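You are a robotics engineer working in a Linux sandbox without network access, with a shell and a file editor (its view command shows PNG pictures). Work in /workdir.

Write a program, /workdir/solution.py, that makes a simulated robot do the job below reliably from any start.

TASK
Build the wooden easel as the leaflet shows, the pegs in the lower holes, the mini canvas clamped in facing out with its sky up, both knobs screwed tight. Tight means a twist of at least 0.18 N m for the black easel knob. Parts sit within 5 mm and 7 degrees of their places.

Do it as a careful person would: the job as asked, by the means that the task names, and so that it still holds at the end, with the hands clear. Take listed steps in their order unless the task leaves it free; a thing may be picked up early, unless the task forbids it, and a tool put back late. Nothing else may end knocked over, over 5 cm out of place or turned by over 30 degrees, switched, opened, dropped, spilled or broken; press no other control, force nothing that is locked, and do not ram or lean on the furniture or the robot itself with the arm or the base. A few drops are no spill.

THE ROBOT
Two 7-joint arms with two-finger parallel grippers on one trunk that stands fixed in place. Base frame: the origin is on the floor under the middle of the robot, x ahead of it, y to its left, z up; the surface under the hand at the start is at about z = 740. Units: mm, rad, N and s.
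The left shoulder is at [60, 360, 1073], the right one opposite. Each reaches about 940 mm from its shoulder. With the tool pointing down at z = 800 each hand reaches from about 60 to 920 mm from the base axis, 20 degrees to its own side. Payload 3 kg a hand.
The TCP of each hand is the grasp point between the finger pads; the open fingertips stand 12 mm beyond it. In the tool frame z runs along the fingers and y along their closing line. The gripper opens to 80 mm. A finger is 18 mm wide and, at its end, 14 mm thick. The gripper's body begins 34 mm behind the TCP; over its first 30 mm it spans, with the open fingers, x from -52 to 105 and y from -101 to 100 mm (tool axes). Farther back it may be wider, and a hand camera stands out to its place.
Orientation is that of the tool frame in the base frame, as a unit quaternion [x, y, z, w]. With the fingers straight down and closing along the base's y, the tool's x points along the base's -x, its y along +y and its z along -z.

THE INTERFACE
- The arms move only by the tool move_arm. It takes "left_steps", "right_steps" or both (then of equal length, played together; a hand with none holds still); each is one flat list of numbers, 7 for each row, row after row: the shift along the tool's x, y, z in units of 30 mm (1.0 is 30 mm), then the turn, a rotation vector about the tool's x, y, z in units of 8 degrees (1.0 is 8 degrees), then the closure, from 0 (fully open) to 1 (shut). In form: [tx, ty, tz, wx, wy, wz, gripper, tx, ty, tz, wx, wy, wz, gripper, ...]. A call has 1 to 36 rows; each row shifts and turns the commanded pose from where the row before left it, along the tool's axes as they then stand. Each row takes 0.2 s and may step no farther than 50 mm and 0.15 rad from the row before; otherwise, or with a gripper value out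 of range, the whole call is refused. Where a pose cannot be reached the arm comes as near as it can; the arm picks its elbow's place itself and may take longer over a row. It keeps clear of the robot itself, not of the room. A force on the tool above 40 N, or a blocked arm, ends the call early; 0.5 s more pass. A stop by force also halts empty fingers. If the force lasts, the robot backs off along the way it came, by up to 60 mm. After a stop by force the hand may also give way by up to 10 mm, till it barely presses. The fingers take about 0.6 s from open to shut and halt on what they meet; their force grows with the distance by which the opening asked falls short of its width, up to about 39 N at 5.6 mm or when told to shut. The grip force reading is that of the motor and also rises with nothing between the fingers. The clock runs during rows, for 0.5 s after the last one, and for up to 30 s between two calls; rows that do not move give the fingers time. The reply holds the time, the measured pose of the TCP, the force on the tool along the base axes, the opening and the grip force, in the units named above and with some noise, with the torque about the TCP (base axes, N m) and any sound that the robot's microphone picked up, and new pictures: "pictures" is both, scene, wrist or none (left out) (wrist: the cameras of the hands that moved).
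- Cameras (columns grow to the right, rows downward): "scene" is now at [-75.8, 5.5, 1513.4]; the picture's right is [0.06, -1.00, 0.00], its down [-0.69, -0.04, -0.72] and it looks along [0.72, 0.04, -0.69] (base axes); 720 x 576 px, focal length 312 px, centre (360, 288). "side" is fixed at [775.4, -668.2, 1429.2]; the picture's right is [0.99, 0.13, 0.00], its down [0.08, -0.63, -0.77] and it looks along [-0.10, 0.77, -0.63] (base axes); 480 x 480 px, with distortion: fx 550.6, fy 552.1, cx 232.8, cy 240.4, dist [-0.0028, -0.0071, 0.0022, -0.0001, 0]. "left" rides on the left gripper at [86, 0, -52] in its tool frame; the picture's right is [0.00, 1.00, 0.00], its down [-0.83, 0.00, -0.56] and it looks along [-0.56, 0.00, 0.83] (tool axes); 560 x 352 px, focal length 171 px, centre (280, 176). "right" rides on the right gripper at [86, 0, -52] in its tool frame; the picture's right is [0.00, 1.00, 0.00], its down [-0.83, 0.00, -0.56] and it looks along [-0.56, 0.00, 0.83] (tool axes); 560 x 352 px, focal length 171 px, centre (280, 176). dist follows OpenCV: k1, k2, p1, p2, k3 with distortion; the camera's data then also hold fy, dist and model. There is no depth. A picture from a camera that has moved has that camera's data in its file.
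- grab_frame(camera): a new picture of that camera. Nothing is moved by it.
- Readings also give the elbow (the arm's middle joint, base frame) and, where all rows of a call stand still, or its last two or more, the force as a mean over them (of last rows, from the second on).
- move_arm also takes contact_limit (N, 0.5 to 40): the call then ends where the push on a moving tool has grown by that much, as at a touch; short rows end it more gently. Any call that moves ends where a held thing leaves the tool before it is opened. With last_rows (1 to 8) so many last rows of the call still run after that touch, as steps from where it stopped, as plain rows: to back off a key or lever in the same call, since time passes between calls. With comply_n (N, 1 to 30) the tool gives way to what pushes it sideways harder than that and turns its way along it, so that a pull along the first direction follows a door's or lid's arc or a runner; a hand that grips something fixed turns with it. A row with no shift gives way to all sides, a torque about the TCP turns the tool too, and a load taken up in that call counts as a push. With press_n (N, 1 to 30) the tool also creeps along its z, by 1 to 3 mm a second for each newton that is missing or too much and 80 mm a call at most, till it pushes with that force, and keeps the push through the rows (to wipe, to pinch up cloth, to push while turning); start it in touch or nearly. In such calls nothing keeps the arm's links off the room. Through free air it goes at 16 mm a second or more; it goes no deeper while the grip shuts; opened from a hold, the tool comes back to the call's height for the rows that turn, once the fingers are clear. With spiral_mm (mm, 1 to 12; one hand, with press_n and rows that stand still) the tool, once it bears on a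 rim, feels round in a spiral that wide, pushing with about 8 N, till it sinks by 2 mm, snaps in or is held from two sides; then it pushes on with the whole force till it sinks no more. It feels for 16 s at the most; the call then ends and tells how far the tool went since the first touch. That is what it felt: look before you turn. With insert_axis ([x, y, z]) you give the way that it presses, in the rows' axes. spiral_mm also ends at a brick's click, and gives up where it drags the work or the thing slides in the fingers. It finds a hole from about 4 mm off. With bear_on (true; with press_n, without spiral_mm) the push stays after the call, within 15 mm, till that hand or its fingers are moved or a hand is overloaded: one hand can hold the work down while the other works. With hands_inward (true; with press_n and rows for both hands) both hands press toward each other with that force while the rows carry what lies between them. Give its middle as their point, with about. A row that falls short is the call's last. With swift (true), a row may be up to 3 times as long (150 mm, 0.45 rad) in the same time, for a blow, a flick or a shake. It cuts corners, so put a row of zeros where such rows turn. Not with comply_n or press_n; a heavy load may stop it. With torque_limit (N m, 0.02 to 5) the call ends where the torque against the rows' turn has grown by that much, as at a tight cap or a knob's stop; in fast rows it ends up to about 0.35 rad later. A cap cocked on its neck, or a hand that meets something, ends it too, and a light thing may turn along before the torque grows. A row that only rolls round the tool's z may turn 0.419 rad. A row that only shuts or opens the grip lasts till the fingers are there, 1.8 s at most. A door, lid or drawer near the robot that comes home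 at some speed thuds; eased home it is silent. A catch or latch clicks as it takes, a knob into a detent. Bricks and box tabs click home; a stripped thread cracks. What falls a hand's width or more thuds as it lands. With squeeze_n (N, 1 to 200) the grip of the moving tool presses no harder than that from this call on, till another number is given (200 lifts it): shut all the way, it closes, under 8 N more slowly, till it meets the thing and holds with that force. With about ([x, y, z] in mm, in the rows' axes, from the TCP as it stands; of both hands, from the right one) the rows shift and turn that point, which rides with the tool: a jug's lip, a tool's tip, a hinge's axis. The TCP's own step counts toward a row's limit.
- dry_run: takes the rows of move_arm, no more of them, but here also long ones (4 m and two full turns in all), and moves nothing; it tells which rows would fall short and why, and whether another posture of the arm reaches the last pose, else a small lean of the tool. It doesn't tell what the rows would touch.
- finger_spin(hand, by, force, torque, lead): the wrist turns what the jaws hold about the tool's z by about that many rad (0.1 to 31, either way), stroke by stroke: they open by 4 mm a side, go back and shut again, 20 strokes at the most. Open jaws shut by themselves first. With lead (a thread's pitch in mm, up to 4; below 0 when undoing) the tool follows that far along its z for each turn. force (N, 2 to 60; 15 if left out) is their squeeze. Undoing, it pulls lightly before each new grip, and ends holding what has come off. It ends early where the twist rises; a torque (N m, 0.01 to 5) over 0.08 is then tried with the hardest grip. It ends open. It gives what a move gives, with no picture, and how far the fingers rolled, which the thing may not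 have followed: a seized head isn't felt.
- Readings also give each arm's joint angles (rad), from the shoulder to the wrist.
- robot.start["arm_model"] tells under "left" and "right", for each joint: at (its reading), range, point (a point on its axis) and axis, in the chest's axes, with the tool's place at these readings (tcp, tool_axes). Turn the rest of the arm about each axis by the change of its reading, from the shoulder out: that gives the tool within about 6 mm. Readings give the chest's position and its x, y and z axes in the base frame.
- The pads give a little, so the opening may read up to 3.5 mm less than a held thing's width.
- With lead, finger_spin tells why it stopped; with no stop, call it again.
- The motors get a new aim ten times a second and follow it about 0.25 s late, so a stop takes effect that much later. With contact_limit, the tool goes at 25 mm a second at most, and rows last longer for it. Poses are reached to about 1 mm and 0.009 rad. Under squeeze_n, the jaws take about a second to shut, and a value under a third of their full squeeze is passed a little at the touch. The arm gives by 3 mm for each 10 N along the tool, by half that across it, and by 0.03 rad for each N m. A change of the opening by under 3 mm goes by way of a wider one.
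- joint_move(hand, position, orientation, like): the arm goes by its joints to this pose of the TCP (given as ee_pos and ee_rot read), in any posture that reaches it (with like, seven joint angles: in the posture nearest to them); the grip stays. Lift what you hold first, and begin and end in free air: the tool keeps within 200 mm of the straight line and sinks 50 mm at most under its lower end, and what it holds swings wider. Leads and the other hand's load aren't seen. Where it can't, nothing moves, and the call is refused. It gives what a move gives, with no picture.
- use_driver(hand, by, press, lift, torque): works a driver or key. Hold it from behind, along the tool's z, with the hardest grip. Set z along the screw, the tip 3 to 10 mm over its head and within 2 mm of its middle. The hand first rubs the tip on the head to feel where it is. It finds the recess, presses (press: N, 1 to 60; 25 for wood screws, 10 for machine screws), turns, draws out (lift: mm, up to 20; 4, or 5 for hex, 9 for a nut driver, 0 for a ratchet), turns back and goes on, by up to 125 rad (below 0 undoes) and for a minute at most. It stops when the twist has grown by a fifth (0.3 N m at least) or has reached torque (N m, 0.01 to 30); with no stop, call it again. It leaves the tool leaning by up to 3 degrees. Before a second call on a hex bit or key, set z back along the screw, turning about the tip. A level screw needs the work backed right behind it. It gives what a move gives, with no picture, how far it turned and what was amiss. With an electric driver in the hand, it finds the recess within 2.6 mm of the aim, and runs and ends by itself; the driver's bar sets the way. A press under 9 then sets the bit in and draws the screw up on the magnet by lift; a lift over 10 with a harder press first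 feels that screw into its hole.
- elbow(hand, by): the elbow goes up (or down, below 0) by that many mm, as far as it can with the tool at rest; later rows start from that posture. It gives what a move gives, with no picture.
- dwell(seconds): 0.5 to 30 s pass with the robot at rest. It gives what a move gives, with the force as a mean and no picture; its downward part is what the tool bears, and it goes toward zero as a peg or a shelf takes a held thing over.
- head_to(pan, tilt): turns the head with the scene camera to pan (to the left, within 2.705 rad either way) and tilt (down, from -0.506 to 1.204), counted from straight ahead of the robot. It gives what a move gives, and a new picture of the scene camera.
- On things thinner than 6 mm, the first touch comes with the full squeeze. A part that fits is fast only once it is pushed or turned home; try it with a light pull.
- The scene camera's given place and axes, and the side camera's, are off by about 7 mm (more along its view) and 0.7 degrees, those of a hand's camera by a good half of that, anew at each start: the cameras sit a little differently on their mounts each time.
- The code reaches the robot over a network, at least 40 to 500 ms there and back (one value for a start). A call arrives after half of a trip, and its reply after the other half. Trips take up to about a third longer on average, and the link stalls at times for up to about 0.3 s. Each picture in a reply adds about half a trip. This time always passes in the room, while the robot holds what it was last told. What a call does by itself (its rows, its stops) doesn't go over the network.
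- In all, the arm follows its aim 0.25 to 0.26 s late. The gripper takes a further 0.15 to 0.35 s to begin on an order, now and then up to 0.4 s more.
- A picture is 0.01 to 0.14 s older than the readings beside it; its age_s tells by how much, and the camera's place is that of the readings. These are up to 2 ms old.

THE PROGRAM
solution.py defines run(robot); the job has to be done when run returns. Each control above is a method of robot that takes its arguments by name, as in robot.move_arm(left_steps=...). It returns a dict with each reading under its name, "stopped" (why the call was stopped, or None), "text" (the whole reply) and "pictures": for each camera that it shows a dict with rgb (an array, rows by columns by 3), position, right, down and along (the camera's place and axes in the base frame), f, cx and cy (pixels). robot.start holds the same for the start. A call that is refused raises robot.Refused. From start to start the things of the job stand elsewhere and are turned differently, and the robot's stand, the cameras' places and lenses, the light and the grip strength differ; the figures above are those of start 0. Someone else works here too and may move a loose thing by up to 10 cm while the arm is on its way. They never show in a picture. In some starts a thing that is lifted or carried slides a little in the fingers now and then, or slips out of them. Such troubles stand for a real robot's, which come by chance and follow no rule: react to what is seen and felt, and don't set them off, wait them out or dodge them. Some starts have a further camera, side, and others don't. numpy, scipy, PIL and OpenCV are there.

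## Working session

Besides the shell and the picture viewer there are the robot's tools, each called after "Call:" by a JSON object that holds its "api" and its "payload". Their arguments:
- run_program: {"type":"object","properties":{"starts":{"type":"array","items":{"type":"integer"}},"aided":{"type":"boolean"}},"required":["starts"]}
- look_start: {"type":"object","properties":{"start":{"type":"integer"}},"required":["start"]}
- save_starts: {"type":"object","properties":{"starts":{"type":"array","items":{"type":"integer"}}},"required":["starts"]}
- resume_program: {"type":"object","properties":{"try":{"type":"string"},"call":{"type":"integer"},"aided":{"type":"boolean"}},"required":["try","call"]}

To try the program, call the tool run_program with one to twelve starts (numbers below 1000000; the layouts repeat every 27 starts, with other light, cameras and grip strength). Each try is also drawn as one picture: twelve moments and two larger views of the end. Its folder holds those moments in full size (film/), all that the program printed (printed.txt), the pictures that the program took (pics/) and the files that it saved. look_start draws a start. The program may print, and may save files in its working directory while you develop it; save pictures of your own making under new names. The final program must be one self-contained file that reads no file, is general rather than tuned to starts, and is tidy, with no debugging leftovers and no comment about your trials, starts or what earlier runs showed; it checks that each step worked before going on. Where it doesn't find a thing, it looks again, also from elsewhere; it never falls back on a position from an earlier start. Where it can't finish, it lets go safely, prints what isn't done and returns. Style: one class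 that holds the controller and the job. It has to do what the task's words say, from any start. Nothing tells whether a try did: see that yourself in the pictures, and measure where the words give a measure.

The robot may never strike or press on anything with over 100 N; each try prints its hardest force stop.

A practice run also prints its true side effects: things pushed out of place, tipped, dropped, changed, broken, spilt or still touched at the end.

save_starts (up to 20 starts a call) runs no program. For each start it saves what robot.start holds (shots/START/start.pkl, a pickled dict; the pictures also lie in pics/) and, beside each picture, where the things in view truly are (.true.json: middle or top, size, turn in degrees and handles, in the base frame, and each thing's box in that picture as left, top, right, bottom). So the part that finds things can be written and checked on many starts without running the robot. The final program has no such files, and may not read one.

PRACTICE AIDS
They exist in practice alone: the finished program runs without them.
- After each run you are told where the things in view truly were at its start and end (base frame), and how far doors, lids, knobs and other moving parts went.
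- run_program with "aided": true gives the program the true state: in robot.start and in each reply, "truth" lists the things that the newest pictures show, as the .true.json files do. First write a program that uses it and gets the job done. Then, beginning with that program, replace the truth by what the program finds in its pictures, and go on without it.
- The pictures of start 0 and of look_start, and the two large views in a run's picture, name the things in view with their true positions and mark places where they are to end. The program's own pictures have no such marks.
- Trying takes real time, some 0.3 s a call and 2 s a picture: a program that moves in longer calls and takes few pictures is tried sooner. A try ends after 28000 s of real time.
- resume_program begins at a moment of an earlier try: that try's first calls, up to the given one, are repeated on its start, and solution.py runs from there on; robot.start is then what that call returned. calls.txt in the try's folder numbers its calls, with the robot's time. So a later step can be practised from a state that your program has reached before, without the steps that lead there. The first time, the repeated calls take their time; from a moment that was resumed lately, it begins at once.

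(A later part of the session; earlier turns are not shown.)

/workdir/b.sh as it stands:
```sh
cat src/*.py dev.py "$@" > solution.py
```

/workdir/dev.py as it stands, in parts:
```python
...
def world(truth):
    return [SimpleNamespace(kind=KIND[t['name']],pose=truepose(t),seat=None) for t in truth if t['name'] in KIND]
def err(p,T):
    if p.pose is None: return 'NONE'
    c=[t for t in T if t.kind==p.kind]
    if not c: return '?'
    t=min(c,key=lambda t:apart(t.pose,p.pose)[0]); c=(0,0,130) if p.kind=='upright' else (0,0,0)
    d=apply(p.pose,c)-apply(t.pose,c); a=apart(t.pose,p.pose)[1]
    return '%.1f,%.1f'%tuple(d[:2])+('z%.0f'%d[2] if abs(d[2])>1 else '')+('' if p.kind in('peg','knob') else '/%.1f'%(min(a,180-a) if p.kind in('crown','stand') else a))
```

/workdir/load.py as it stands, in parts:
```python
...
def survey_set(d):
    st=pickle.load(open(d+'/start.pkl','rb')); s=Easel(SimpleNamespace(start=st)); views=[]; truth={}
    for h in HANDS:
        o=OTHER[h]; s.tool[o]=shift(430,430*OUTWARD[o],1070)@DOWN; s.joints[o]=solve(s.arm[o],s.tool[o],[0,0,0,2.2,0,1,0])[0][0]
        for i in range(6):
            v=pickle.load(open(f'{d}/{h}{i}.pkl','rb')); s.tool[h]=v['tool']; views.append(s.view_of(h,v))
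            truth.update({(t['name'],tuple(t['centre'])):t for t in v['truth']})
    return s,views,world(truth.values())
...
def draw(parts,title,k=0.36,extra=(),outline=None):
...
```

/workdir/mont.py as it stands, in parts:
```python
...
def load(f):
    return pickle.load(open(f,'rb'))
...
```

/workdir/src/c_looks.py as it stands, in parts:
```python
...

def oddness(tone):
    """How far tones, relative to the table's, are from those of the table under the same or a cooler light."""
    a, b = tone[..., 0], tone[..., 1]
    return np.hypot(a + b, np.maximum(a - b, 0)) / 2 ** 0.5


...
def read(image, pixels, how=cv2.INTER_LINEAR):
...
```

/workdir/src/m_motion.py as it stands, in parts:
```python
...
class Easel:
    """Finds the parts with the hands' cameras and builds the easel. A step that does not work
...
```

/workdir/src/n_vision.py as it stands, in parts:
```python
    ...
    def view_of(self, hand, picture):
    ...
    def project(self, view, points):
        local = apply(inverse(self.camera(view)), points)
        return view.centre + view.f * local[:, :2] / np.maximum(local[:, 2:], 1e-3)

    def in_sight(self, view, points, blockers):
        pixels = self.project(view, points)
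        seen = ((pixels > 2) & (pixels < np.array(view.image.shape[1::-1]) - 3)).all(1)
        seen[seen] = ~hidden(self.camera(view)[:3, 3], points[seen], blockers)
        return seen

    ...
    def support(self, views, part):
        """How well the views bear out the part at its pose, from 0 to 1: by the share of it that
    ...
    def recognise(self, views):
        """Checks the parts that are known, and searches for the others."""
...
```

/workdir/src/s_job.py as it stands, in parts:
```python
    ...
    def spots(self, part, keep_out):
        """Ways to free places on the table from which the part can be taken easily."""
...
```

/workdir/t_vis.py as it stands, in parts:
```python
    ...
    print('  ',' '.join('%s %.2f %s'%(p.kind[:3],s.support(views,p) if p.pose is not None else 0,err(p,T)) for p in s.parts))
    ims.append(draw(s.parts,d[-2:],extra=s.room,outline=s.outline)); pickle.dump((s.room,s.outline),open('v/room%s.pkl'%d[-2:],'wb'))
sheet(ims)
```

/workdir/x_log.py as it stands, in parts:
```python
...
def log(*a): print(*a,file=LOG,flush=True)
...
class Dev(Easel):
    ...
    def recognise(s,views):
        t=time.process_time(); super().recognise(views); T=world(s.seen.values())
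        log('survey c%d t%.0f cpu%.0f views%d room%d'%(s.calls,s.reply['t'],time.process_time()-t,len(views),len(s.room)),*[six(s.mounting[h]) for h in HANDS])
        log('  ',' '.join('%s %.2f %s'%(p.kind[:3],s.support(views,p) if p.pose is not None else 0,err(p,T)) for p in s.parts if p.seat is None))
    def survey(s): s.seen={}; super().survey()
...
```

View /workdir/v/a.png

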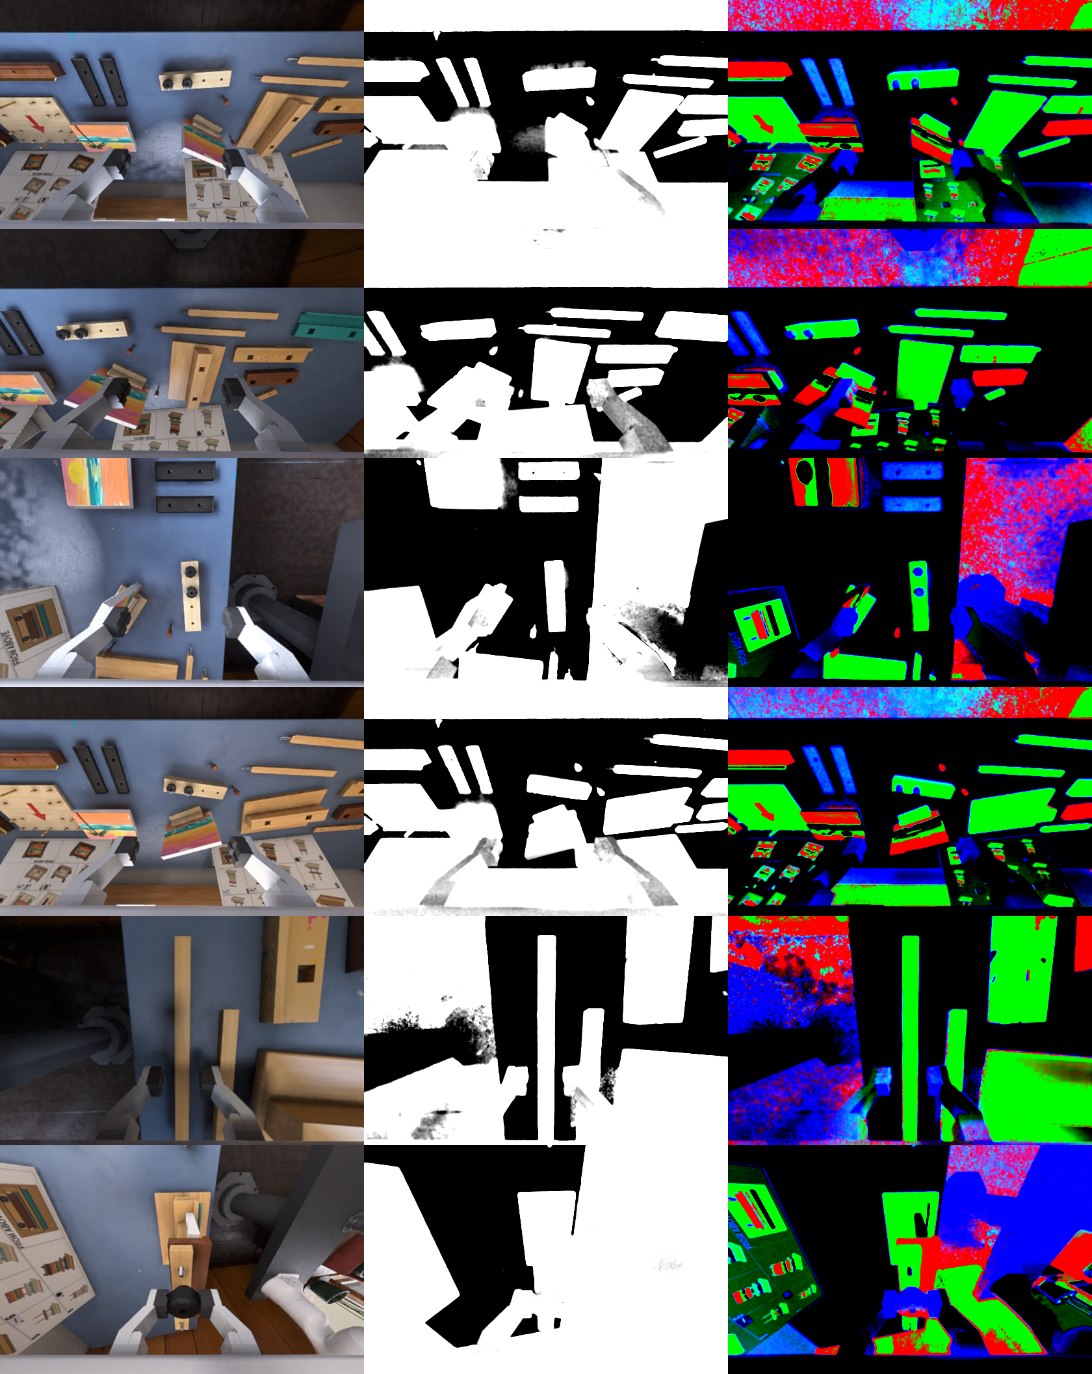

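```bash
cd /workdir; export OMP_NUM_THREADS=1 OPENBLAS_NUM_THREADS=1; cat >> load.py <<'E'
def run_dir(r): return sorted(glob.glob('/workdir/runs/*_start%s'%r))[-1] if '_' not in str(r) else '/workdir/runs/'+r
def fresh(L=0): return Easel(SimpleNamespace(start=pickle.load(open('/workdir/shots/%d/start.pkl'%L,'rb'))))
def replay(s,d,ns):
    views=[]; truth={}
    for n in ns:
        h,p,st=pickle.load(open('%s/view%03d.pkl'%(d,n),'rb')); p=dict(p); p['rgb']=cv2.imdecode(p['rgb'],-1)
        for k in('arm','tool','joints','width','aim'): setattr(s,k,st[k])
        views.append(s.view_of(h,p)); truth.update({(t['name'],tuple(t['centre'])):t for t in st['truth']})
    return views,list(truth.values())
E
cat > t_vis2.py <<'E'
exec(open('load.py').read())
for r in sys.argv[1:]:
    d=run_dir(r); t=time.time()
    if '027' in d: s,views,T=survey_set(d)
    else:
        n=int(open(d+'/log.txt').readline().split('views')[1].split()[0]); s=fresh(); views,T=replay(s,d,range(1,n+1)); T=world(T)
    s.recognise(views)
    E=[]
    for p in s.parts:
        m=s.support(views,p) if p.pose is not None else 0; e=err(p,T)
        if m<0.5 or e=='NONE' or (e!='?' and ('z' in e or np.hypot(*map(float,e.split('/')[0].split(',')))>3 or (p.kind!='upright' and '/' in e and float(e.split('/')[1])>1.5))): E.append('%s %.2f %s'%(p.kind,m,e))
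    print(r,'%.0fs room%d'%(time.time()-t,len(s.room)),E,flush=True)
    cv2.imwrite('v/map%s.png'%r,draw(s.parts,r,0.26,extra=s.room,outline=s.outline)); pickle.dump((s.room,s.outline),open('v/room%s.pkl'%r,'wb'))
E
echo 110 118 111 112 113 114 115 119 81 83 84 85 86 87 89 91 36 39 41 44 49 50 55 56 61 | xargs -n1 -P2 python t_vis2.py
```

```text
110 33s room116 []
118 34s room132 []
112 31s room119 []
111 32s room108 []
113 34s room139 []
114 35s room101 []
119 32s room143 []
115 32s room121 []
81 32s room115 []
83 34s room96 []
84 35s room123 []
85 35s room115 []
87 28s room92 ['base 0.35 0.3,-0.6/0.3', 'canvas 0.00 NONE', 'stand 0.00 NONE', 'knob 0.00 NONE', 'knob 0.00 NONE', 'block 0.00 NONE', 'upright 0.00 NONE', 'upright 0.00 NONE', 'peg 0.26 -184.4,-526.3', 'peg 0.00 NONE']
86 34s room120 []
89 28s room109 []
91 27s room151 []
39 22s room116 []
36 27s room135 []
41 27s room131 []
44 27s room172 []
49 28s room185 []
50 27s room101 []
55 28s room122 []
56 27s room108 []
61 26s room135 []
```

```bash
cd /workdir; export OMP_NUM_THREADS=1 OPENBLAS_NUM_THREADS=1; cat > t_a.py <<'E'
exec(open('load.py').read())
np.set_printoptions(precision=2)
for r in '110 118 111 112 113 114 115 119 81 83 84 85 86 87 89 91'.split():
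    s=fresh(); replay(s,run_dir(r),(1,7)); print(r,s.table_tone['left'],s.table_tone['right'])
E
python t_a.py; grep -n "table_tone" -A2 src/n_vision.py
```

```text
110 [-0.12  0.17  4.47] [-0.08  0.15  4.46]
118 [-0.06  0.13  4.61] [-0.06  0.13  4.64]
111 [-0.11  0.19  4.55] [-0.12  0.22  4.7 ]
112 [-0.09  0.17  4.65] [-0.09  0.16  4.95]
113 [-0.07  0.13  4.52] [-0.11  0.14  4.68]
114 [-0.12  0.16  4.67] [-0.09  0.14  4.84]
115 [-0.07  0.15  4.76] [-0.11  0.17  4.85]
119 [-0.06  0.15  4.81] [-0.16  0.21  4.89]
81 [-0.12  0.18  4.72] [-0.15  0.2   4.82]
83 [-0.09  0.15  4.42] [-0.1   0.17  4.71]
84 [-0.08  0.15  4.8 ] [-0.09  0.17  4.86]
85 [-0.11  0.16  4.75] [-0.15  0.2   5.04]
86 [-0.09  0.19  4.52] [-0.    0.11  4.57]
87 [-0.13  0.2   4.38] [ 0.19 -0.33  4.9 ]
89 [-0.08  0.16  4.47] [-0.1   0.16  4.71]
91 [-0.11  0.17  4.53] [-0.09  0.15  4.8 ]
15:        if hand not in self.table_tone:
16-            spots = lattice([box((520, -600, TABLE), (950, 700, TABLE))], (25, 70, 1))
17-            found = read(tone, self.project(view, spots[self.in_sight(view, spots, view.arms)]))
--
20:            self.table_tone[hand] = np.median(found[alike[common.argmax()]], 0)
21:        tone -= self.table_tone[hand]
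22-        view.colours = colour_maps(tone - table_light(tone))
23-        return view
```

```bash
cd /workdir; export OMP_NUM_THREADS=1 OPENBLAS_NUM_THREADS=1; python - <<'E'
p='src/n_vision.py'; s=open(p).read()
a=s.index("            found = read(tone, self.project(view, spots["); b=s.index("        tone -= self.table_tone")
s=s[:a]+'''            spots = spots[self.in_sight(view, spots, view.arms)]
            self.table_tone[hand] = usual_tone(read(tone, self.project(view, spots))[0])
'''+s[b:]
open(p,'w').write(s)
p='src/c_looks.py'; s=open(p).read()
s=s.replace('''def oddness(tone):''','''def usual_tone(samples):
    """The commonest of the tones; where that surface lies in several lights, as it is in the warmest."""
    distances = np.linalg.norm(samples[:, None, :2] - samples[:, :2], axis=2)
    counts = (distances < 0.04).sum(1)
    common = (counts > 0.4 * counts.max()) & (distances[counts.argmax()] < 0.2)
    warmest = np.where(common, samples[:, 0] - samples[:, 1], -np.inf).argmax()
    return np.median(samples[distances[warmest] < 0.07], 0)


def oddness(tone):''')
open(p,'w').write(s)
E
sed -i 's/spots))\[0\])/spots)))/' src/n_vision.py; python t_a.py;  echo 110 118 87 86 | xargs -n1 -P2 python t_vis2.py; python - <<'E'
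import cv2,numpy as np,glob
ims=[cv2.imread(f) for f in sorted(glob.glob('v/map*.png'))][:24]
cv2.imwrite('v/a.png',np.vstack([np.hstack(ims[i:i+3]) for i in range(0,24,3)]))
E
```

```text
110 [-0.12  0.17  4.45] [-0.07  0.14  4.46]
118 [-0.06  0.13  4.6 ] [-0.05  0.11  4.54]
111 [-0.11  0.19  4.54] [-0.11  0.21  4.67]
112 [-0.09  0.16  4.65] [-0.09  0.16  4.95]
113 [-0.07  0.13  4.51] [-0.11  0.14  4.67]
114 [-0.12  0.16  4.68] [-0.09  0.14  4.83]
115 [-0.07  0.15  4.79] [-0.11  0.17  4.85]
119 [-0.06  0.14  4.84] [-0.16  0.21  4.88]
81 [-0.11  0.18  4.76] [-0.15  0.2   4.81]
83 [-0.09  0.15  4.42] [-0.09  0.16  4.68]
84 [-0.08  0.15  4.88] [-0.09  0.17  4.84]
85 [-0.11  0.16  4.75] [-0.15  0.2   5.03]
86 [-0.08  0.18  4.63] [0.   0.1  4.56]
87 [-0.12  0.19  4.34] [-0.16  0.22  4.46]
89 [-0.08  0.16  4.48] [-0.1   0.16  4.71]
91 [-0.1   0.15  4.82] [-0.08  0.15  4.79]
110 31s room115 []
118 31s room132 []
87 34s room100 []
86 34s room120 []
```

View /workdir/v/a.png

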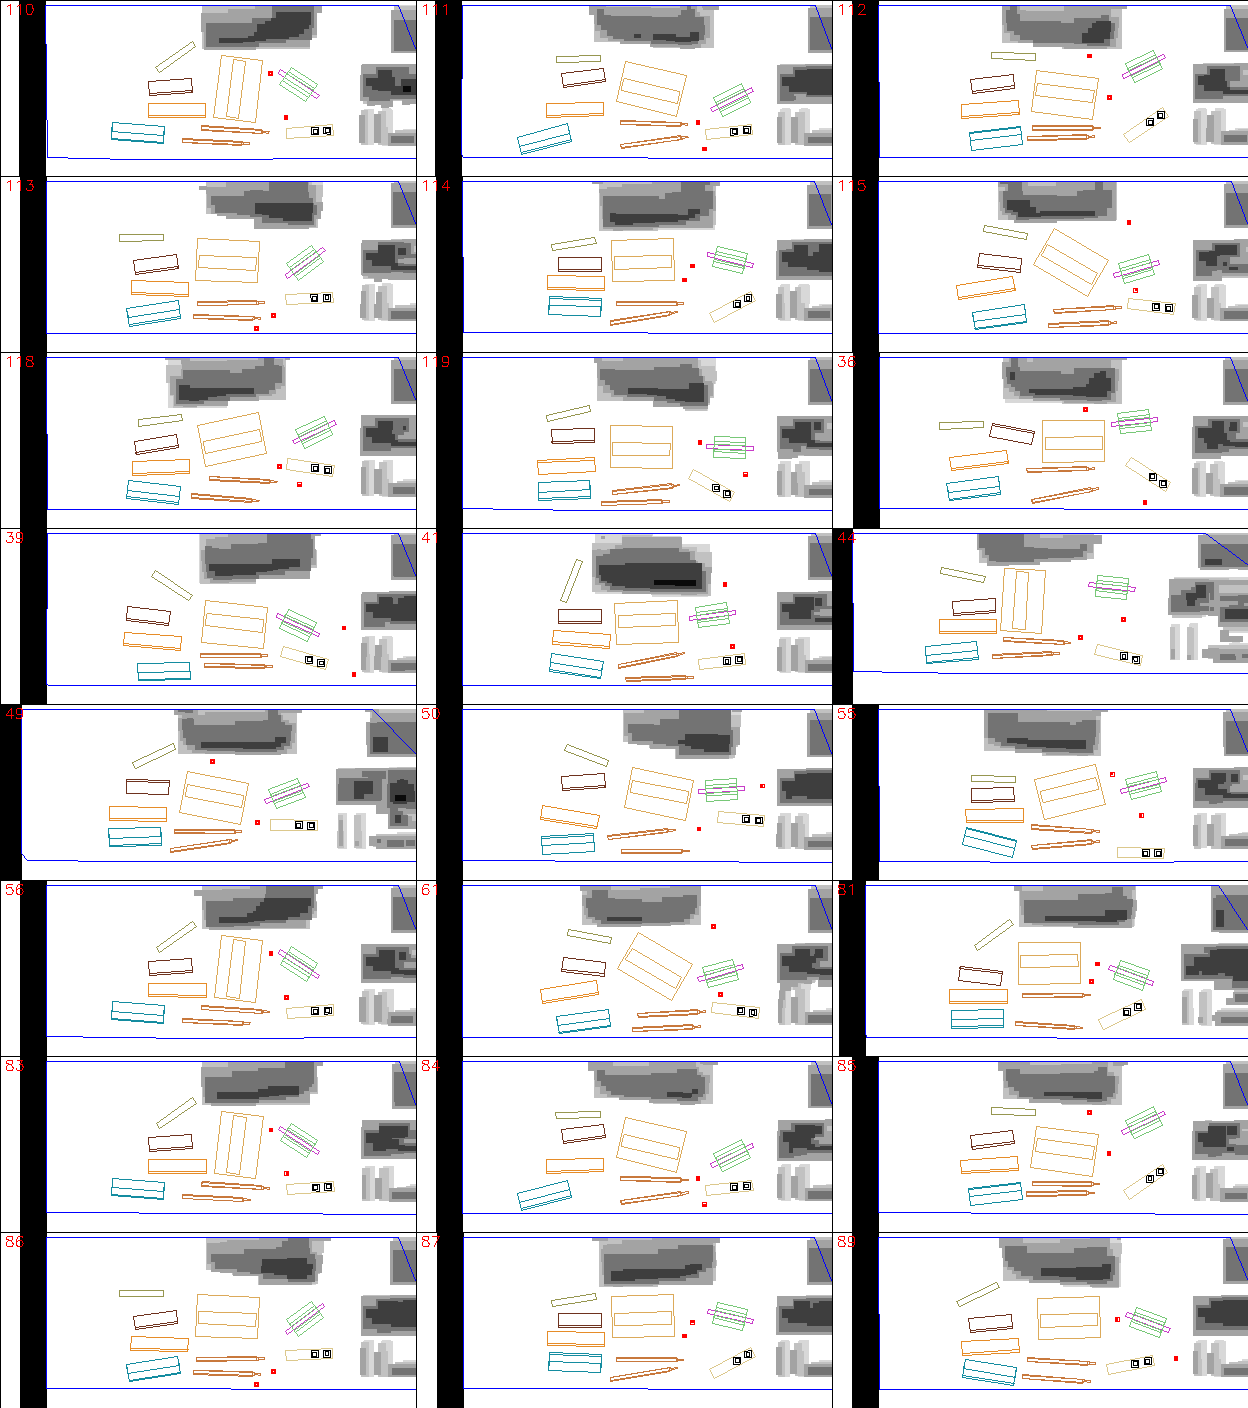

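```bash
cd /workdir; cat > x_survey.py <<'E'
def run(robot):
    s=Dev(robot); s.recognise=None; del s.recognise
    Dev.recognise=lambda s,views: log('survey views%d '%len(views))
    s.survey()
E
sh b.sh x_log.py x_survey.py
```

```text
(no output)
```

Call:
{"api": "run_program", "payload": {"starts": [121,123,124,125,126,127,128,129,132,133,134], "aided": true}}

```text
start 121: the program ran to its end; ended at 55 s after 28 calls; force stops 0; side effects: none; picture: runs/032_start121/film.png
truly, at the start (base frame, mm): easel base middle [773.0, -38.0, 770.0], turned 91.0 degrees; easel upright middle [543.0, 10.0, 748.0], turned 86.0 degrees; ledge peg middle [707.0, -208.0, 764.0], turned 70.0 degrees; easel upright middle [630.0, -10.0, 748.0], turned 94.0 degrees; ledge peg middle [900.0, -312.0, 764.0], turned 25.0 degrees; brush trough middle [583.0, 332.0, 747.0], turned -98.0 degrees; canvas ledge middle [699.0, 274.0, 751.0], turned -86.0 degrees; dark canvas clamp middle [791.0, 208.0, 751.0], turned -90.0 degrees; crown rail middle [867.0, 379.0, 746.0], turned -144.0 degrees; mini canvas middle [800.0, -275.0, 815.0], turned -90.0 degrees; black easel knob middle [610.0, -330.0, 782.0], turned -85.0 degrees; black easel knob middle [614.0, -377.0, 782.0], turned -85.0 degrees; fittings block middle [608.0, -310.0, 760.0], turned -85.0 degrees; slotted canvas block middle [800.0, -275.0, 757.0], turned -90.0 degrees; black canvas cradle middle [632.0, -517.0, 748.0], turned -90.0 degrees
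truly, at the end (base frame, mm): easel base middle [773.0, -38.0, 770.0], turned 91.0 degrees; easel upright middle [543.0, 10.0, 748.0], turned 86.0 degrees; ledge peg middle [707.0, -208.0, 764.0], turned 70.0 degrees; easel upright middle [630.0, -10.0, 748.0], turned 94.0 degrees; ledge peg middle [900.0, -312.0, 764.0], turned 25.0 degrees; brush trough middle [583.0, 332.0, 747.0], turned -98.0 degrees; canvas ledge middle [699.0, 274.0, 751.0], turned -86.0 degrees; dark canvas clamp middle [791.0, 208.0, 751.0], turned -90.0 degrees; crown rail middle [867.0, 379.0, 746.0], turned -144.0 degrees; mini canvas middle [800.0, -275.0, 815.0], turned -90.0 degrees; black easel knob middle [610.0, -330.0, 782.0], turned -85.0 degrees; black easel knob middle [614.0, -377.0, 782.0], turned -85.0 degrees; fittings block middle [608.0, -310.0, 760.0], turned -85.0 degrees; black canvas cradle middle [632.0, -517.0, 748.0], turned -90.0 degrees; black canvas cradle middle [632.0, -587.0, 748.0], turned -90.0 degrees

start 123: the program ran to its end; ended at 54 s after 28 calls; force stops 0; side effects: none; picture: runs/032_start123/film.png
truly, at the start (base frame, mm): easel base middle [781.0, -9.0, 770.0], turned -88.0 degrees; easel upright middle [555.0, 28.0, 748.0], turned 82.0 degrees; ledge peg middle [588.0, -162.0, 764.0], turned 164.0 degrees; easel upright middle [664.0, -33.0, 748.0], turned 92.0 degrees; ledge peg middle [748.0, -217.0, 764.0], turned -85.0 degrees; brush trough middle [588.0, 281.0, 747.0], turned 81.0 degrees; canvas ledge middle [694.0, 309.0, 751.0], turned -96.0 degrees; dark canvas clamp middle [800.0, 295.0, 751.0], turned -76.0 degrees; crown rail middle [919.0, 298.0, 746.0], turned -96.0 degrees; mini canvas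 middle [846.0, -233.0, 815.0], turned -68.0 degrees; black easel knob middle [665.0, -294.0, 782.0], turned -60.0 degrees; black easel knob middle [689.0, -336.0, 782.0], turned -60.0 degrees; fittings block middle [655.0, -277.0, 760.0], turned -60.0 degrees; slotted canvas block middle [846.0, -233.0, 757.0], turned -68.0 degrees
truly, at the end (base frame, mm): easel base middle [781.0, -9.0, 770.0], turned -88.0 degrees; easel upright middle [555.0, 28.0, 748.0], turned 82.0 degrees; ledge peg middle [588.0, -162.0, 764.0], turned 164.0 degrees; easel upright middle [664.0, -33.0, 748.0], turned 92.0 degrees; ledge peg middle [748.0, -217.0, 764.0], turned -85.0 degrees; brush trough middle [588.0, 281.0, 747.0], turned 81.0 degrees; canvas ledge middle [694.0, 309.0, 751.0], turned -96.0 degrees; dark canvas clamp middle [800.0, 295.0, 751.0], turned -76.0 degrees; crown rail middle [919.0, 298.0, 746.0], turned -96.0 degrees; mini canvas middle [846.0, -233.0, 815.0], turned -68.0 degrees; black easel knob middle [665.0, -294.0, 782.0], turned -60.0 degrees; black easel knob middle [689.0, -336.0, 782.0], turned -60.0 degrees; black canvas cradle middle [632.0, -517.0, 748.0], turned -90.0 degrees; black canvas cradle middle [632.0, -587.0, 748.0], turned -90.0 degrees; fittings block middle [655.0, -277.0, 760.0], turned -60.0 degrees

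start 124: the program ran to its end; ended at 58 s after 27 calls; force stops 0; side effects: none; picture: runs/032_start124/film.png
truly, at the start (base frame, mm): easel base middle [757.0, -29.0, 770.0], turned 89.0 degrees; easel upright middle [560.0, 22.0, 748.0], turned 98.0 degrees; ledge peg middle [686.0, -342.0, 764.0], turned -57.0 degrees; easel upright middle [647.0, 17.0, 748.0], turned 92.0 degrees; ledge peg middle [632.0, -410.0, 764.0], turned 19.0 degrees; brush trough middle [585.0, 274.0, 747.0], turned -79.0 degrees; canvas ledge middle [689.0, 309.0, 751.0], turned -86.0 degrees; dark canvas clamp middle [792.0, 281.0, 751.0], turned -70.0 degrees; crown rail middle [909.0, 352.0, 746.0], turned -115.0 degrees; mini canvas middle [772.0, -312.0, 815.0], turned -77.0 degrees; black easel knob middle [615.0, -309.0, 782.0], turned -88.0 degrees; black easel knob middle [617.0, -357.0, 782.0], turned -88.0 degrees; fittings block middle [614.0, -289.0, 760.0], turned -88.0 degrees; slotted canvas block middle [772.0, -312.0, 757.0], turned -77.0 degrees; black canvas cradle middle [632.0, -517.0, 748.0], turned -90.0 degrees
truly, at the end (base frame, mm): easel base middle [757.0, -29.0, 770.0], turned 89.0 degrees; easel upright middle [560.0, 22.0, 748.0], turned 98.0 degrees; ledge peg middle [686.0, -342.0, 764.0], turned -57.0 degrees; easel upright middle [647.0, 17.0, 748.0], turned 92.0 degrees; ledge peg middle [632.0, -410.0, 764.0], turned 19.0 degrees; brush trough middle [585.0, 274.0, 747.0], turned -79.0 degrees; canvas ledge middle [689.0, 309.0, 751.0], turned -86.0 degrees; dark canvas clamp middle [792.0, 281.0, 751.0], turned -70.0 degrees; crown rail middle [909.0, 352.0, 746.0], turned -115.0 degrees; mini canvas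 middle [772.0, -312.0, 815.0], turned -77.0 degrees; black easel knob middle [615.0, -309.0, 782.0], turned -88.0 degrees; black easel knob middle [617.0, -357.0, 782.0], turned -88.0 degrees; fittings block middle [614.0, -289.0, 760.0], turned -88.0 degrees; black canvas cradle middle [632.0, -517.0, 748.0], turned -90.0 degrees; black canvas cradle middle [632.0, -587.0, 748.0], turned -90.0 degrees

start 125: the program ran to its end; ended at 51 s after 28 calls; force stops 0; side effects: none; picture: runs/032_start125/film.png
truly, at the start (base frame, mm): easel base middle [840.0, 165.0, 770.0], turned -4.0 degrees; easel upright middle [631.0, 154.0, 748.0], turned 93.0 degrees; ledge peg middle [769.0, -220.0, 764.0], turned -69.0 degrees; easel upright middle [685.0, 111.0, 748.0], turned 87.0 degrees; ledge peg middle [699.0, -56.0, 764.0], turned -39.0 degrees; brush trough middle [640.0, 439.0, 747.0], turned -85.0 degrees; canvas ledge middle [740.0, 375.0, 751.0], turned -90.0 degrees; dark canvas clamp middle [816.0, 352.0, 751.0], turned -87.0 degrees; crown rail middle [940.0, 396.0, 746.0], turned -102.0 degrees; mini canvas middle [892.0, -176.0, 815.0], turned -96.0 degrees; black easel knob middle [627.0, -222.0, 782.0], turned -104.0 degrees; black easel knob middle [615.0, -269.0, 782.0], turned -104.0 degrees; fittings block middle [632.0, -203.0, 760.0], turned -104.0 degrees; slotted canvas block middle [892.0, -176.0, 757.0], turned -96.0 degrees; black canvas cradle middle [682.0, -417.0, 748.0], turned -90.0 degrees; black canvas cradle middle [682.0, -487.0, 748.0], turned -90.0 degrees
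truly, at the end (base frame, mm): easel base middle [840.0, 165.0, 770.0], turned -4.0 degrees; easel upright middle [631.0, 154.0, 748.0], turned 93.0 degrees; ledge peg middle [769.0, -220.0, 764.0], turned -69.0 degrees; easel upright middle [685.0, 111.0, 748.0], turned 87.0 degrees; ledge peg middle [699.0, -56.0, 764.0], turned -39.0 degrees; brush trough middle [640.0, 439.0, 747.0], turned -85.0 degrees; canvas ledge middle [740.0, 375.0, 751.0], turned -90.0 degrees; dark canvas clamp middle [816.0, 352.0, 751.0], turned -87.0 degrees; crown rail middle [940.0, 396.0, 746.0], turned -102.0 degrees; mini canvas middle [892.0, -176.0, 815.0], turned -96.0 degrees; black easel knob middle [627.0, -222.0, 782.0], turned -104.0 degrees; black easel knob middle [615.0, -269.0, 782.0], turned -104.0 degrees; black canvas cradle middle [682.0, -417.0, 748.0], turned -90.0 degrees; black canvas cradle middle [682.0, -487.0, 748.0], turned -90.0 degrees; long molding middle [645.0, -643.0, 757.0], turned -90.0 degrees; fittings block middle [632.0, -203.0, 760.0], turned -104.0 degrees

start 126: the program ran to its end; ended at 51 s after 28 calls; force stops 0; side effects: none; picture: runs/032_start126/film.png
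truly, at the start (base frame, mm): easel base middle [779.0, -52.0, 770.0], turned -177.0 degrees; easel upright middle [548.0, -23.0, 748.0], turned 92.0 degrees; ledge peg middle [761.0, -189.0, 764.0], turned -56.0 degrees; easel upright middle [613.0, -10.0, 748.0], turned 90.0 degrees; ledge peg middle [678.0, -269.0, 764.0], turned 98.0 degrees; brush trough middle [578.0, 248.0, 747.0], turned -87.0 degrees; canvas ledge middle [684.0, 303.0, 751.0], turned -101.0 degrees; dark canvas clamp middle [777.0, 241.0, 751.0], turned 91.0 degrees; crown rail middle [882.0, 359.0, 746.0], turned 90.0 degrees; mini canvas middle [873.0, -294.0, 815.0], turned -111.0 degrees; black easel knob middle [597.0, -282.0, 782.0], turned -64.0 degrees; black easel knob middle [618.0, -325.0, 782.0], turned -64.0 degrees; fittings block middle [589.0, -264.0, 760.0], turned -64.0 degrees
truly, at the end (base frame, mm): easel base middle [779.0, -52.0, 770.0], turned -177.0 degrees; easel upright middle [548.0, -23.0, 748.0], turned 92.0 degrees; ledge peg middle [761.0, -189.0, 764.0], turned -56.0 degrees; easel upright middle [613.0, -10.0, 748.0], turned 90.0 degrees; ledge peg middle [678.0, -269.0, 764.0], turned 98.0 degrees; brush trough middle [578.0, 248.0, 747.0], turned -87.0 degrees; canvas ledge middle [684.0, 303.0, 751.0], turned -101.0 degrees; dark canvas clamp middle [777.0, 241.0, 751.0], turned 91.0 degrees; crown rail middle [882.0, 359.0, 746.0], turned 90.0 degrees; mini canvas middle [873.0, -294.0, 815.0], turned -111.0 degrees; black easel knob middle [597.0, -282.0, 782.0], turned -64.0 degrees; black easel knob middle [618.0, -325.0, 782.0], turned -64.0 degrees; fittings block middle [589.0, -264.0, 760.0], turned -64.0 degrees; black canvas cradle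 middle [632.0, -517.0, 748.0], turned -90.0 degrees; black canvas cradle middle [632.0, -587.0, 748.0], turned -90.0 degrees

start 127: the program ran to its end; ended at 58 s after 28 calls; force stops 0; side effects: none; picture: runs/032_start127/film.png
truly, at the start (base frame, mm): easel base middle [785.0, -8.0, 770.0], turned 119.0 degrees; easel upright middle [564.0, -16.0, 748.0], turned 82.0 degrees; ledge peg middle [586.0, -205.0, 764.0], turned -152.0 degrees; easel upright middle [623.0, 6.0, 748.0], turned 94.0 degrees; ledge peg middle [822.0, -189.0, 764.0], turned -125.0 degrees; brush trough middle [577.0, 296.0, 747.0], turned -92.0 degrees; canvas ledge middle [697.0, 305.0, 751.0], turned -87.0 degrees; dark canvas clamp middle [775.0, 258.0, 751.0], turned -90.0 degrees; crown rail middle [903.0, 372.0, 746.0], turned 68.0 degrees; mini canvas middle [761.0, -290.0, 815.0], turned -73.0 degrees; black easel knob middle [633.0, -353.0, 782.0], turned -107.0 degrees; black easel knob middle [619.0, -399.0, 782.0], turned -107.0 degrees; fittings block middle [639.0, -334.0, 760.0], turned -107.0 degrees; slotted canvas block middle [761.0, -290.0, 757.0], turned -73.0 degrees
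truly, at the end (base frame, mm): easel base middle [785.0, -8.0, 770.0], turned 119.0 degrees; easel upright middle [564.0, -16.0, 748.0], turned 82.0 degrees; ledge peg middle [586.0, -205.0, 764.0], turned -152.0 degrees; easel upright middle [623.0, 6.0, 748.0], turned 94.0 degrees; ledge peg middle [822.0, -189.0, 764.0], turned -125.0 degrees; brush trough middle [577.0, 296.0, 747.0], turned -92.0 degrees; canvas ledge middle [697.0, 305.0, 751.0], turned -87.0 degrees; dark canvas clamp middle [775.0, 258.0, 751.0], turned -90.0 degrees; crown rail middle [903.0, 372.0, 746.0], turned 68.0 degrees; mini canvas middle [761.0, -290.0, 815.0], turned -73.0 degrees; black easel knob middle [633.0, -353.0, 782.0], turned -107.0 degrees; black easel knob middle [619.0, -399.0, 782.0], turned -107.0 degrees; fittings block middle [639.0, -334.0, 760.0], turned -107.0 degrees; black canvas cradle middle [632.0, -517.0, 748.0], turned -90.0 degrees; black canvas cradle middle [632.0, -587.0, 748.0], turned -90.0 degrees

start 128: the program ran to its end; ended at 57 s after 28 calls; force stops 0; side effects: none; picture: runs/032_start128/film.png
truly, at the start (base frame, mm): easel base middle [753.0, 22.0, 770.0], turned -94.0 degrees; easel upright middle [560.0, -46.0, 748.0], turned 93.0 degrees; ledge peg middle [743.0, -139.0, 764.0], turned 129.0 degrees; easel upright middle [623.0, 4.0, 748.0], turned 90.0 degrees; ledge peg middle [853.0, -159.0, 764.0], turned 39.0 degrees; brush trough middle [587.0, 278.0, 747.0], turned -96.0 degrees; canvas ledge middle [684.0, 305.0, 751.0], turned -91.0 degrees; dark canvas clamp middle [788.0, 339.0, 751.0], turned 85.0 degrees; crown rail middle [861.0, 268.0, 746.0], turned -90.0 degrees; mini canvas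 middle [796.0, -286.0, 815.0], turned -67.0 degrees; black easel knob middle [623.0, -293.0, 782.0], turned -126.0 degrees; black easel knob middle [595.0, -332.0, 782.0], turned -126.0 degrees; fittings block middle [635.0, -277.0, 760.0], turned -126.0 degrees; slotted canvas block middle [796.0, -286.0, 757.0], turned -67.0 degrees; black canvas cradle middle [632.0, -517.0, 748.0], turned -90.0 degrees
truly, at the end (base frame, mm): easel base middle [753.0, 22.0, 770.0], turned -94.0 degrees; easel upright middle [560.0, -46.0, 748.0], turned 93.0 degrees; ledge peg middle [743.0, -139.0, 764.0], turned 129.0 degrees; easel upright middle [623.0, 4.0, 748.0], turned 90.0 degrees; ledge peg middle [853.0, -159.0, 764.0], turned 39.0 degrees; brush trough middle [587.0, 278.0, 747.0], turned -96.0 degrees; canvas ledge middle [684.0, 305.0, 751.0], turned -91.0 degrees; dark canvas clamp middle [788.0, 339.0, 751.0], turned 85.0 degrees; crown rail middle [861.0, 268.0, 746.0], turned -90.0 degrees; mini canvas middle [796.0, -286.0, 815.0], turned -67.0 degrees; black easel knob middle [623.0, -293.0, 782.0], turned -126.0 degrees; black easel knob middle [595.0, -332.0, 782.0], turned -126.0 degrees; black canvas cradle middle [632.0, -517.0, 748.0], turned -90.0 degrees; fittings block middle [635.0, -277.0, 760.0], turned -126.0 degrees; black canvas cradle middle [632.0, -587.0, 748.0], turned -90.0 degrees

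start 129: the program ran to its end; ended at 55 s after 28 calls; force stops 0; side effects: none; picture: runs/032_start129/film.png
truly, at the start (base frame, mm): easel base middle [777.0, 26.0, 770.0], turned -114.0 degrees; easel upright middle [565.0, 56.0, 748.0], turned 93.0 degrees; ledge peg middle [650.0, -396.0, 764.0], turned -111.0 degrees; easel upright middle [617.0, 32.0, 748.0], turned 95.0 degrees; ledge peg middle [591.0, -173.0, 764.0], turned 174.0 degrees; brush trough middle [589.0, 370.0, 747.0], turned -82.0 degrees; canvas ledge middle [695.0, 358.0, 751.0], turned -91.0 degrees; dark canvas clamp middle [787.0, 312.0, 751.0], turned -83.0 degrees; crown rail middle [862.0, 333.0, 746.0], turned -90.0 degrees; mini canvas middle [810.0, -237.0, 815.0], turned -67.0 degrees; black easel knob middle [654.0, -257.0, 782.0], turned -94.0 degrees; black easel knob middle [650.0, -305.0, 782.0], turned -94.0 degrees; fittings block middle [655.0, -237.0, 760.0], turned -94.0 degrees; slotted canvas block middle [810.0, -237.0, 757.0], turned -67.0 degrees; black canvas cradle middle [632.0, -467.0, 748.0], turned -90.0 degrees; black canvas cradle middle [632.0, -537.0, 748.0], turned -90.0 degrees
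truly, at the end (base frame, mm): easel base middle [777.0, 26.0, 770.0], turned -114.0 degrees; easel upright middle [565.0, 56.0, 748.0], turned 93.0 degrees; ledge peg middle [650.0, -396.0, 764.0], turned -111.0 degrees; easel upright middle [617.0, 32.0, 748.0], turned 95.0 degrees; ledge peg middle [591.0, -173.0, 764.0], turned 174.0 degrees; brush trough middle [589.0, 370.0, 747.0], turned -82.0 degrees; canvas ledge middle [695.0, 358.0, 751.0], turned -91.0 degrees; dark canvas clamp middle [787.0, 312.0, 751.0], turned -83.0 degrees; crown rail middle [862.0, 333.0, 746.0], turned -90.0 degrees; mini canvas middle [810.0, -237.0, 815.0], turned -67.0 degrees; black easel knob middle [654.0, -257.0, 782.0], turned -94.0 degrees; black easel knob middle [650.0, -305.0, 782.0], turned -94.0 degrees; black canvas cradle middle [632.0, -467.0, 748.0], turned -90.0 degrees; black canvas cradle middle [632.0, -537.0, 748.0], turned -90.0 degrees; fittings block middle [655.0, -237.0, 760.0], turned -94.0 degrees; long molding middle [595.0, -693.0, 757.0], turned -90.0 degrees

start 132: the program ran to its end; ended at 51 s after 28 calls; force stops 0; side effects: none; picture: runs/032_start132/film.png
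truly, at the start (base frame, mm): easel base middle [776.0, -20.0, 770.0], turned -68.0 degrees; easel upright middle [556.0, -47.0, 748.0], turned 94.0 degrees; ledge peg middle [624.0, -175.0, 764.0], turned -127.0 degrees; easel upright middle [622.0, 6.0, 748.0], turned 91.0 degrees; ledge peg middle [665.0, -295.0, 764.0], turned 112.0 degrees; brush trough middle [581.0, 287.0, 747.0], turned 95.0 degrees; canvas ledge middle [688.0, 262.0, 751.0], turned -89.0 degrees; dark canvas clamp middle [771.0, 237.0, 751.0], turned -81.0 degrees; crown rail middle [851.0, 301.0, 746.0], turned 99.0 degrees; mini canvas middle [800.0, -300.0, 815.0], turned -74.0 degrees; black easel knob middle [584.0, -313.0, 782.0], turned -107.0 degrees; black easel knob middle [570.0, -359.0, 782.0], turned -107.0 degrees; fittings block middle [590.0, -294.0, 760.0], turned -107.0 degrees; slotted canvas block middle [800.0, -300.0, 757.0], turned -74.0 degrees
truly, at the end (base frame, mm): easel base middle [776.0, -20.0, 770.0], turned -68.0 degrees; easel upright middle [556.0, -47.0, 748.0], turned 94.0 degrees; ledge peg middle [624.0, -175.0, 764.0], turned -127.0 degrees; easel upright middle [622.0, 6.0, 748.0], turned 91.0 degrees; ledge peg middle [665.0, -295.0, 764.0], turned 112.0 degrees; brush trough middle [581.0, 287.0, 747.0], turned 95.0 degrees; canvas ledge middle [688.0, 262.0, 751.0], turned -89.0 degrees; dark canvas clamp middle [771.0, 237.0, 751.0], turned -81.0 degrees; crown rail middle [851.0, 301.0, 746.0], turned 99.0 degrees; mini canvas middle [800.0, -300.0, 815.0], turned -74.0 degrees; black easel knob middle [584.0, -313.0, 782.0], turned -107.0 degrees; black easel knob middle [570.0, -359.0, 782.0], turned -107.0 degrees; fittings block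 middle [590.0, -294.0, 760.0], turned -107.0 degrees; black canvas cradle middle [632.0, -517.0, 748.0], turned -90.0 degrees; black canvas cradle middle [632.0, -587.0, 748.0], turned -90.0 degrees

start 133: the program ran to its end; ended at 53 s after 28 calls; force stops 0; side effects: none; picture: runs/032_start133/film.png
truly, at the start (base frame, mm): easel base middle [779.0, -23.0, 770.0], turned -105.0 degrees; easel upright middle [567.0, 2.0, 748.0], turned 98.0 degrees; ledge peg middle [698.0, -228.0, 764.0], turned 13.0 degrees; easel upright middle [621.0, 18.0, 748.0], turned 90.0 degrees; ledge peg middle [740.0, -373.0, 764.0], turned -84.0 degrees; brush trough middle [571.0, 321.0, 747.0], turned -81.0 degrees; canvas ledge middle [690.0, 333.0, 751.0], turned -83.0 degrees; dark canvas clamp middle [783.0, 287.0, 751.0], turned -89.0 degrees; crown rail middle [852.0, 308.0, 746.0], turned -93.0 degrees; mini canvas middle [859.0, -313.0, 815.0], turned -100.0 degrees; black easel knob middle [600.0, -327.0, 782.0], turned -66.0 degrees; black easel knob middle [620.0, -371.0, 782.0], turned -66.0 degrees; fittings block middle [592.0, -309.0, 760.0], turned -66.0 degrees; black canvas cradle middle [632.0, -517.0, 748.0], turned -90.0 degrees; slotted canvas block middle [859.0, -313.0, 757.0], turned -100.0 degrees; leaflet middle [1041.0, 92.0, 873.0], turned -83.0 degrees
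truly, at the end (base frame, mm): easel base middle [779.0, -23.0, 770.0], turned -105.0 degrees; easel upright middle [567.0, 2.0, 748.0], turned 98.0 degrees; ledge peg middle [698.0, -228.0, 764.0], turned 13.0 degrees; easel upright middle [621.0, 18.0, 748.0], turned 90.0 degrees; ledge peg middle [740.0, -373.0, 764.0], turned -84.0 degrees; brush trough middle [571.0, 321.0, 747.0], turned -81.0 degrees; canvas ledge middle [690.0, 333.0, 751.0], turned -83.0 degrees; dark canvas clamp middle [783.0, 287.0, 751.0], turned -89.0 degrees; crown rail middle [852.0, 308.0, 746.0], turned -93.0 degrees; mini canvas middle [859.0, -313.0, 815.0], turned -100.0 degrees; black easel knob middle [600.0, -327.0, 782.0], turned -66.0 degrees; black easel knob middle [620.0, -371.0, 782.0], turned -66.0 degrees; fittings block middle [592.0, -309.0, 760.0], turned -66.0 degrees; black canvas cradle middle [632.0, -517.0, 748.0], turned -90.0 degrees; black canvas cradle middle [632.0, -587.0, 748.0], turned -90.0 degrees

start 134: the program ran to its end; ended at 58 s after 27 calls; force stops 0; side effects: none; picture: runs/032_start134/film.png
truly, at the start (base frame, mm): easel base middle [756.0, 5.0, 770.0], turned -90.0 degrees; easel upright middle [577.0, 71.0, 748.0], turned 92.0 degrees; ledge peg middle [880.0, -46.0, 764.0], turned 88.0 degrees; easel upright middle [642.0, 0.0, 748.0], turned 90.0 degrees; ledge peg middle [527.0, 21.0, 764.0], turned 26.0 degrees; brush trough middle [589.0, 326.0, 747.0], turned -85.0 degrees; canvas ledge middle [686.0, 268.0, 751.0], turned -86.0 degrees; dark canvas clamp middle [773.0, 330.0, 751.0], turned -91.0 degrees; crown rail middle [899.0, 173.0, 746.0], turned -88.0 degrees; mini canvas middle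 [734.0, -252.0, 815.0], turned -97.0 degrees; black easel knob middle [583.0, -330.0, 782.0], turned -79.0 degrees; black easel knob middle [592.0, -377.0, 782.0], turned -79.0 degrees; fittings block middle [579.0, -310.0, 760.0], turned -79.0 degrees; slotted canvas block middle [734.0, -252.0, 757.0], turned -97.0 degrees; black canvas cradle middle [632.0, -517.0, 748.0], turned -90.0 degrees; black canvas cradle middle [632.0, -587.0, 748.0], turned -90.0 degrees
truly, at the end (base frame, mm): easel base middle [756.0, 5.0, 770.0], turned -90.0 degrees; easel upright middle [577.0, 71.0, 748.0], turned 92.0 degrees; ledge peg middle [880.0, -46.0, 764.0], turned 88.0 degrees; easel upright middle [642.0, 0.0, 748.0], turned 90.0 degrees; ledge peg middle [527.0, 21.0, 764.0], turned 26.0 degrees; brush trough middle [589.0, 326.0, 747.0], turned -85.0 degrees; canvas ledge middle [686.0, 268.0, 751.0], turned -86.0 degrees; dark canvas clamp middle [773.0, 330.0, 751.0], turned -91.0 degrees; crown rail middle [899.0, 173.0, 746.0], turned -88.0 degrees; mini canvas middle [734.0, -252.0, 815.0], turned -97.0 degrees; black easel knob middle [583.0, -330.0, 782.0], turned -79.0 degrees; black easel knob middle [592.0, -377.0, 782.0], turned -79.0 degrees; fittings block middle [579.0, -310.0, 760.0], turned -79.0 degrees; black canvas cradle middle [632.0, -517.0, 748.0], turned -90.0 degrees; black canvas cradle middle [632.0, -587.0, 748.0], turned -90.0 degrees
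```

```bash
cd /workdir; export OMP_NUM_THREADS=1 OPENBLAS_NUM_THREADS=1; echo 121 123 124 125 126 127 128 129 132 133 134 | xargs -n1 -P2 python t_vis2.py
```

```text
123 28s room125 []
121 29s room144 []
125 25s room178 []
124 27s room143 []
126 20s room121 ['stand 0.60 3.0,-1.4/0.3']
127 21s room152 []
128 23s room118 []
129 22s room132 []
132 24s room99 []
133 23s room137 []
134 22s room117 []
```

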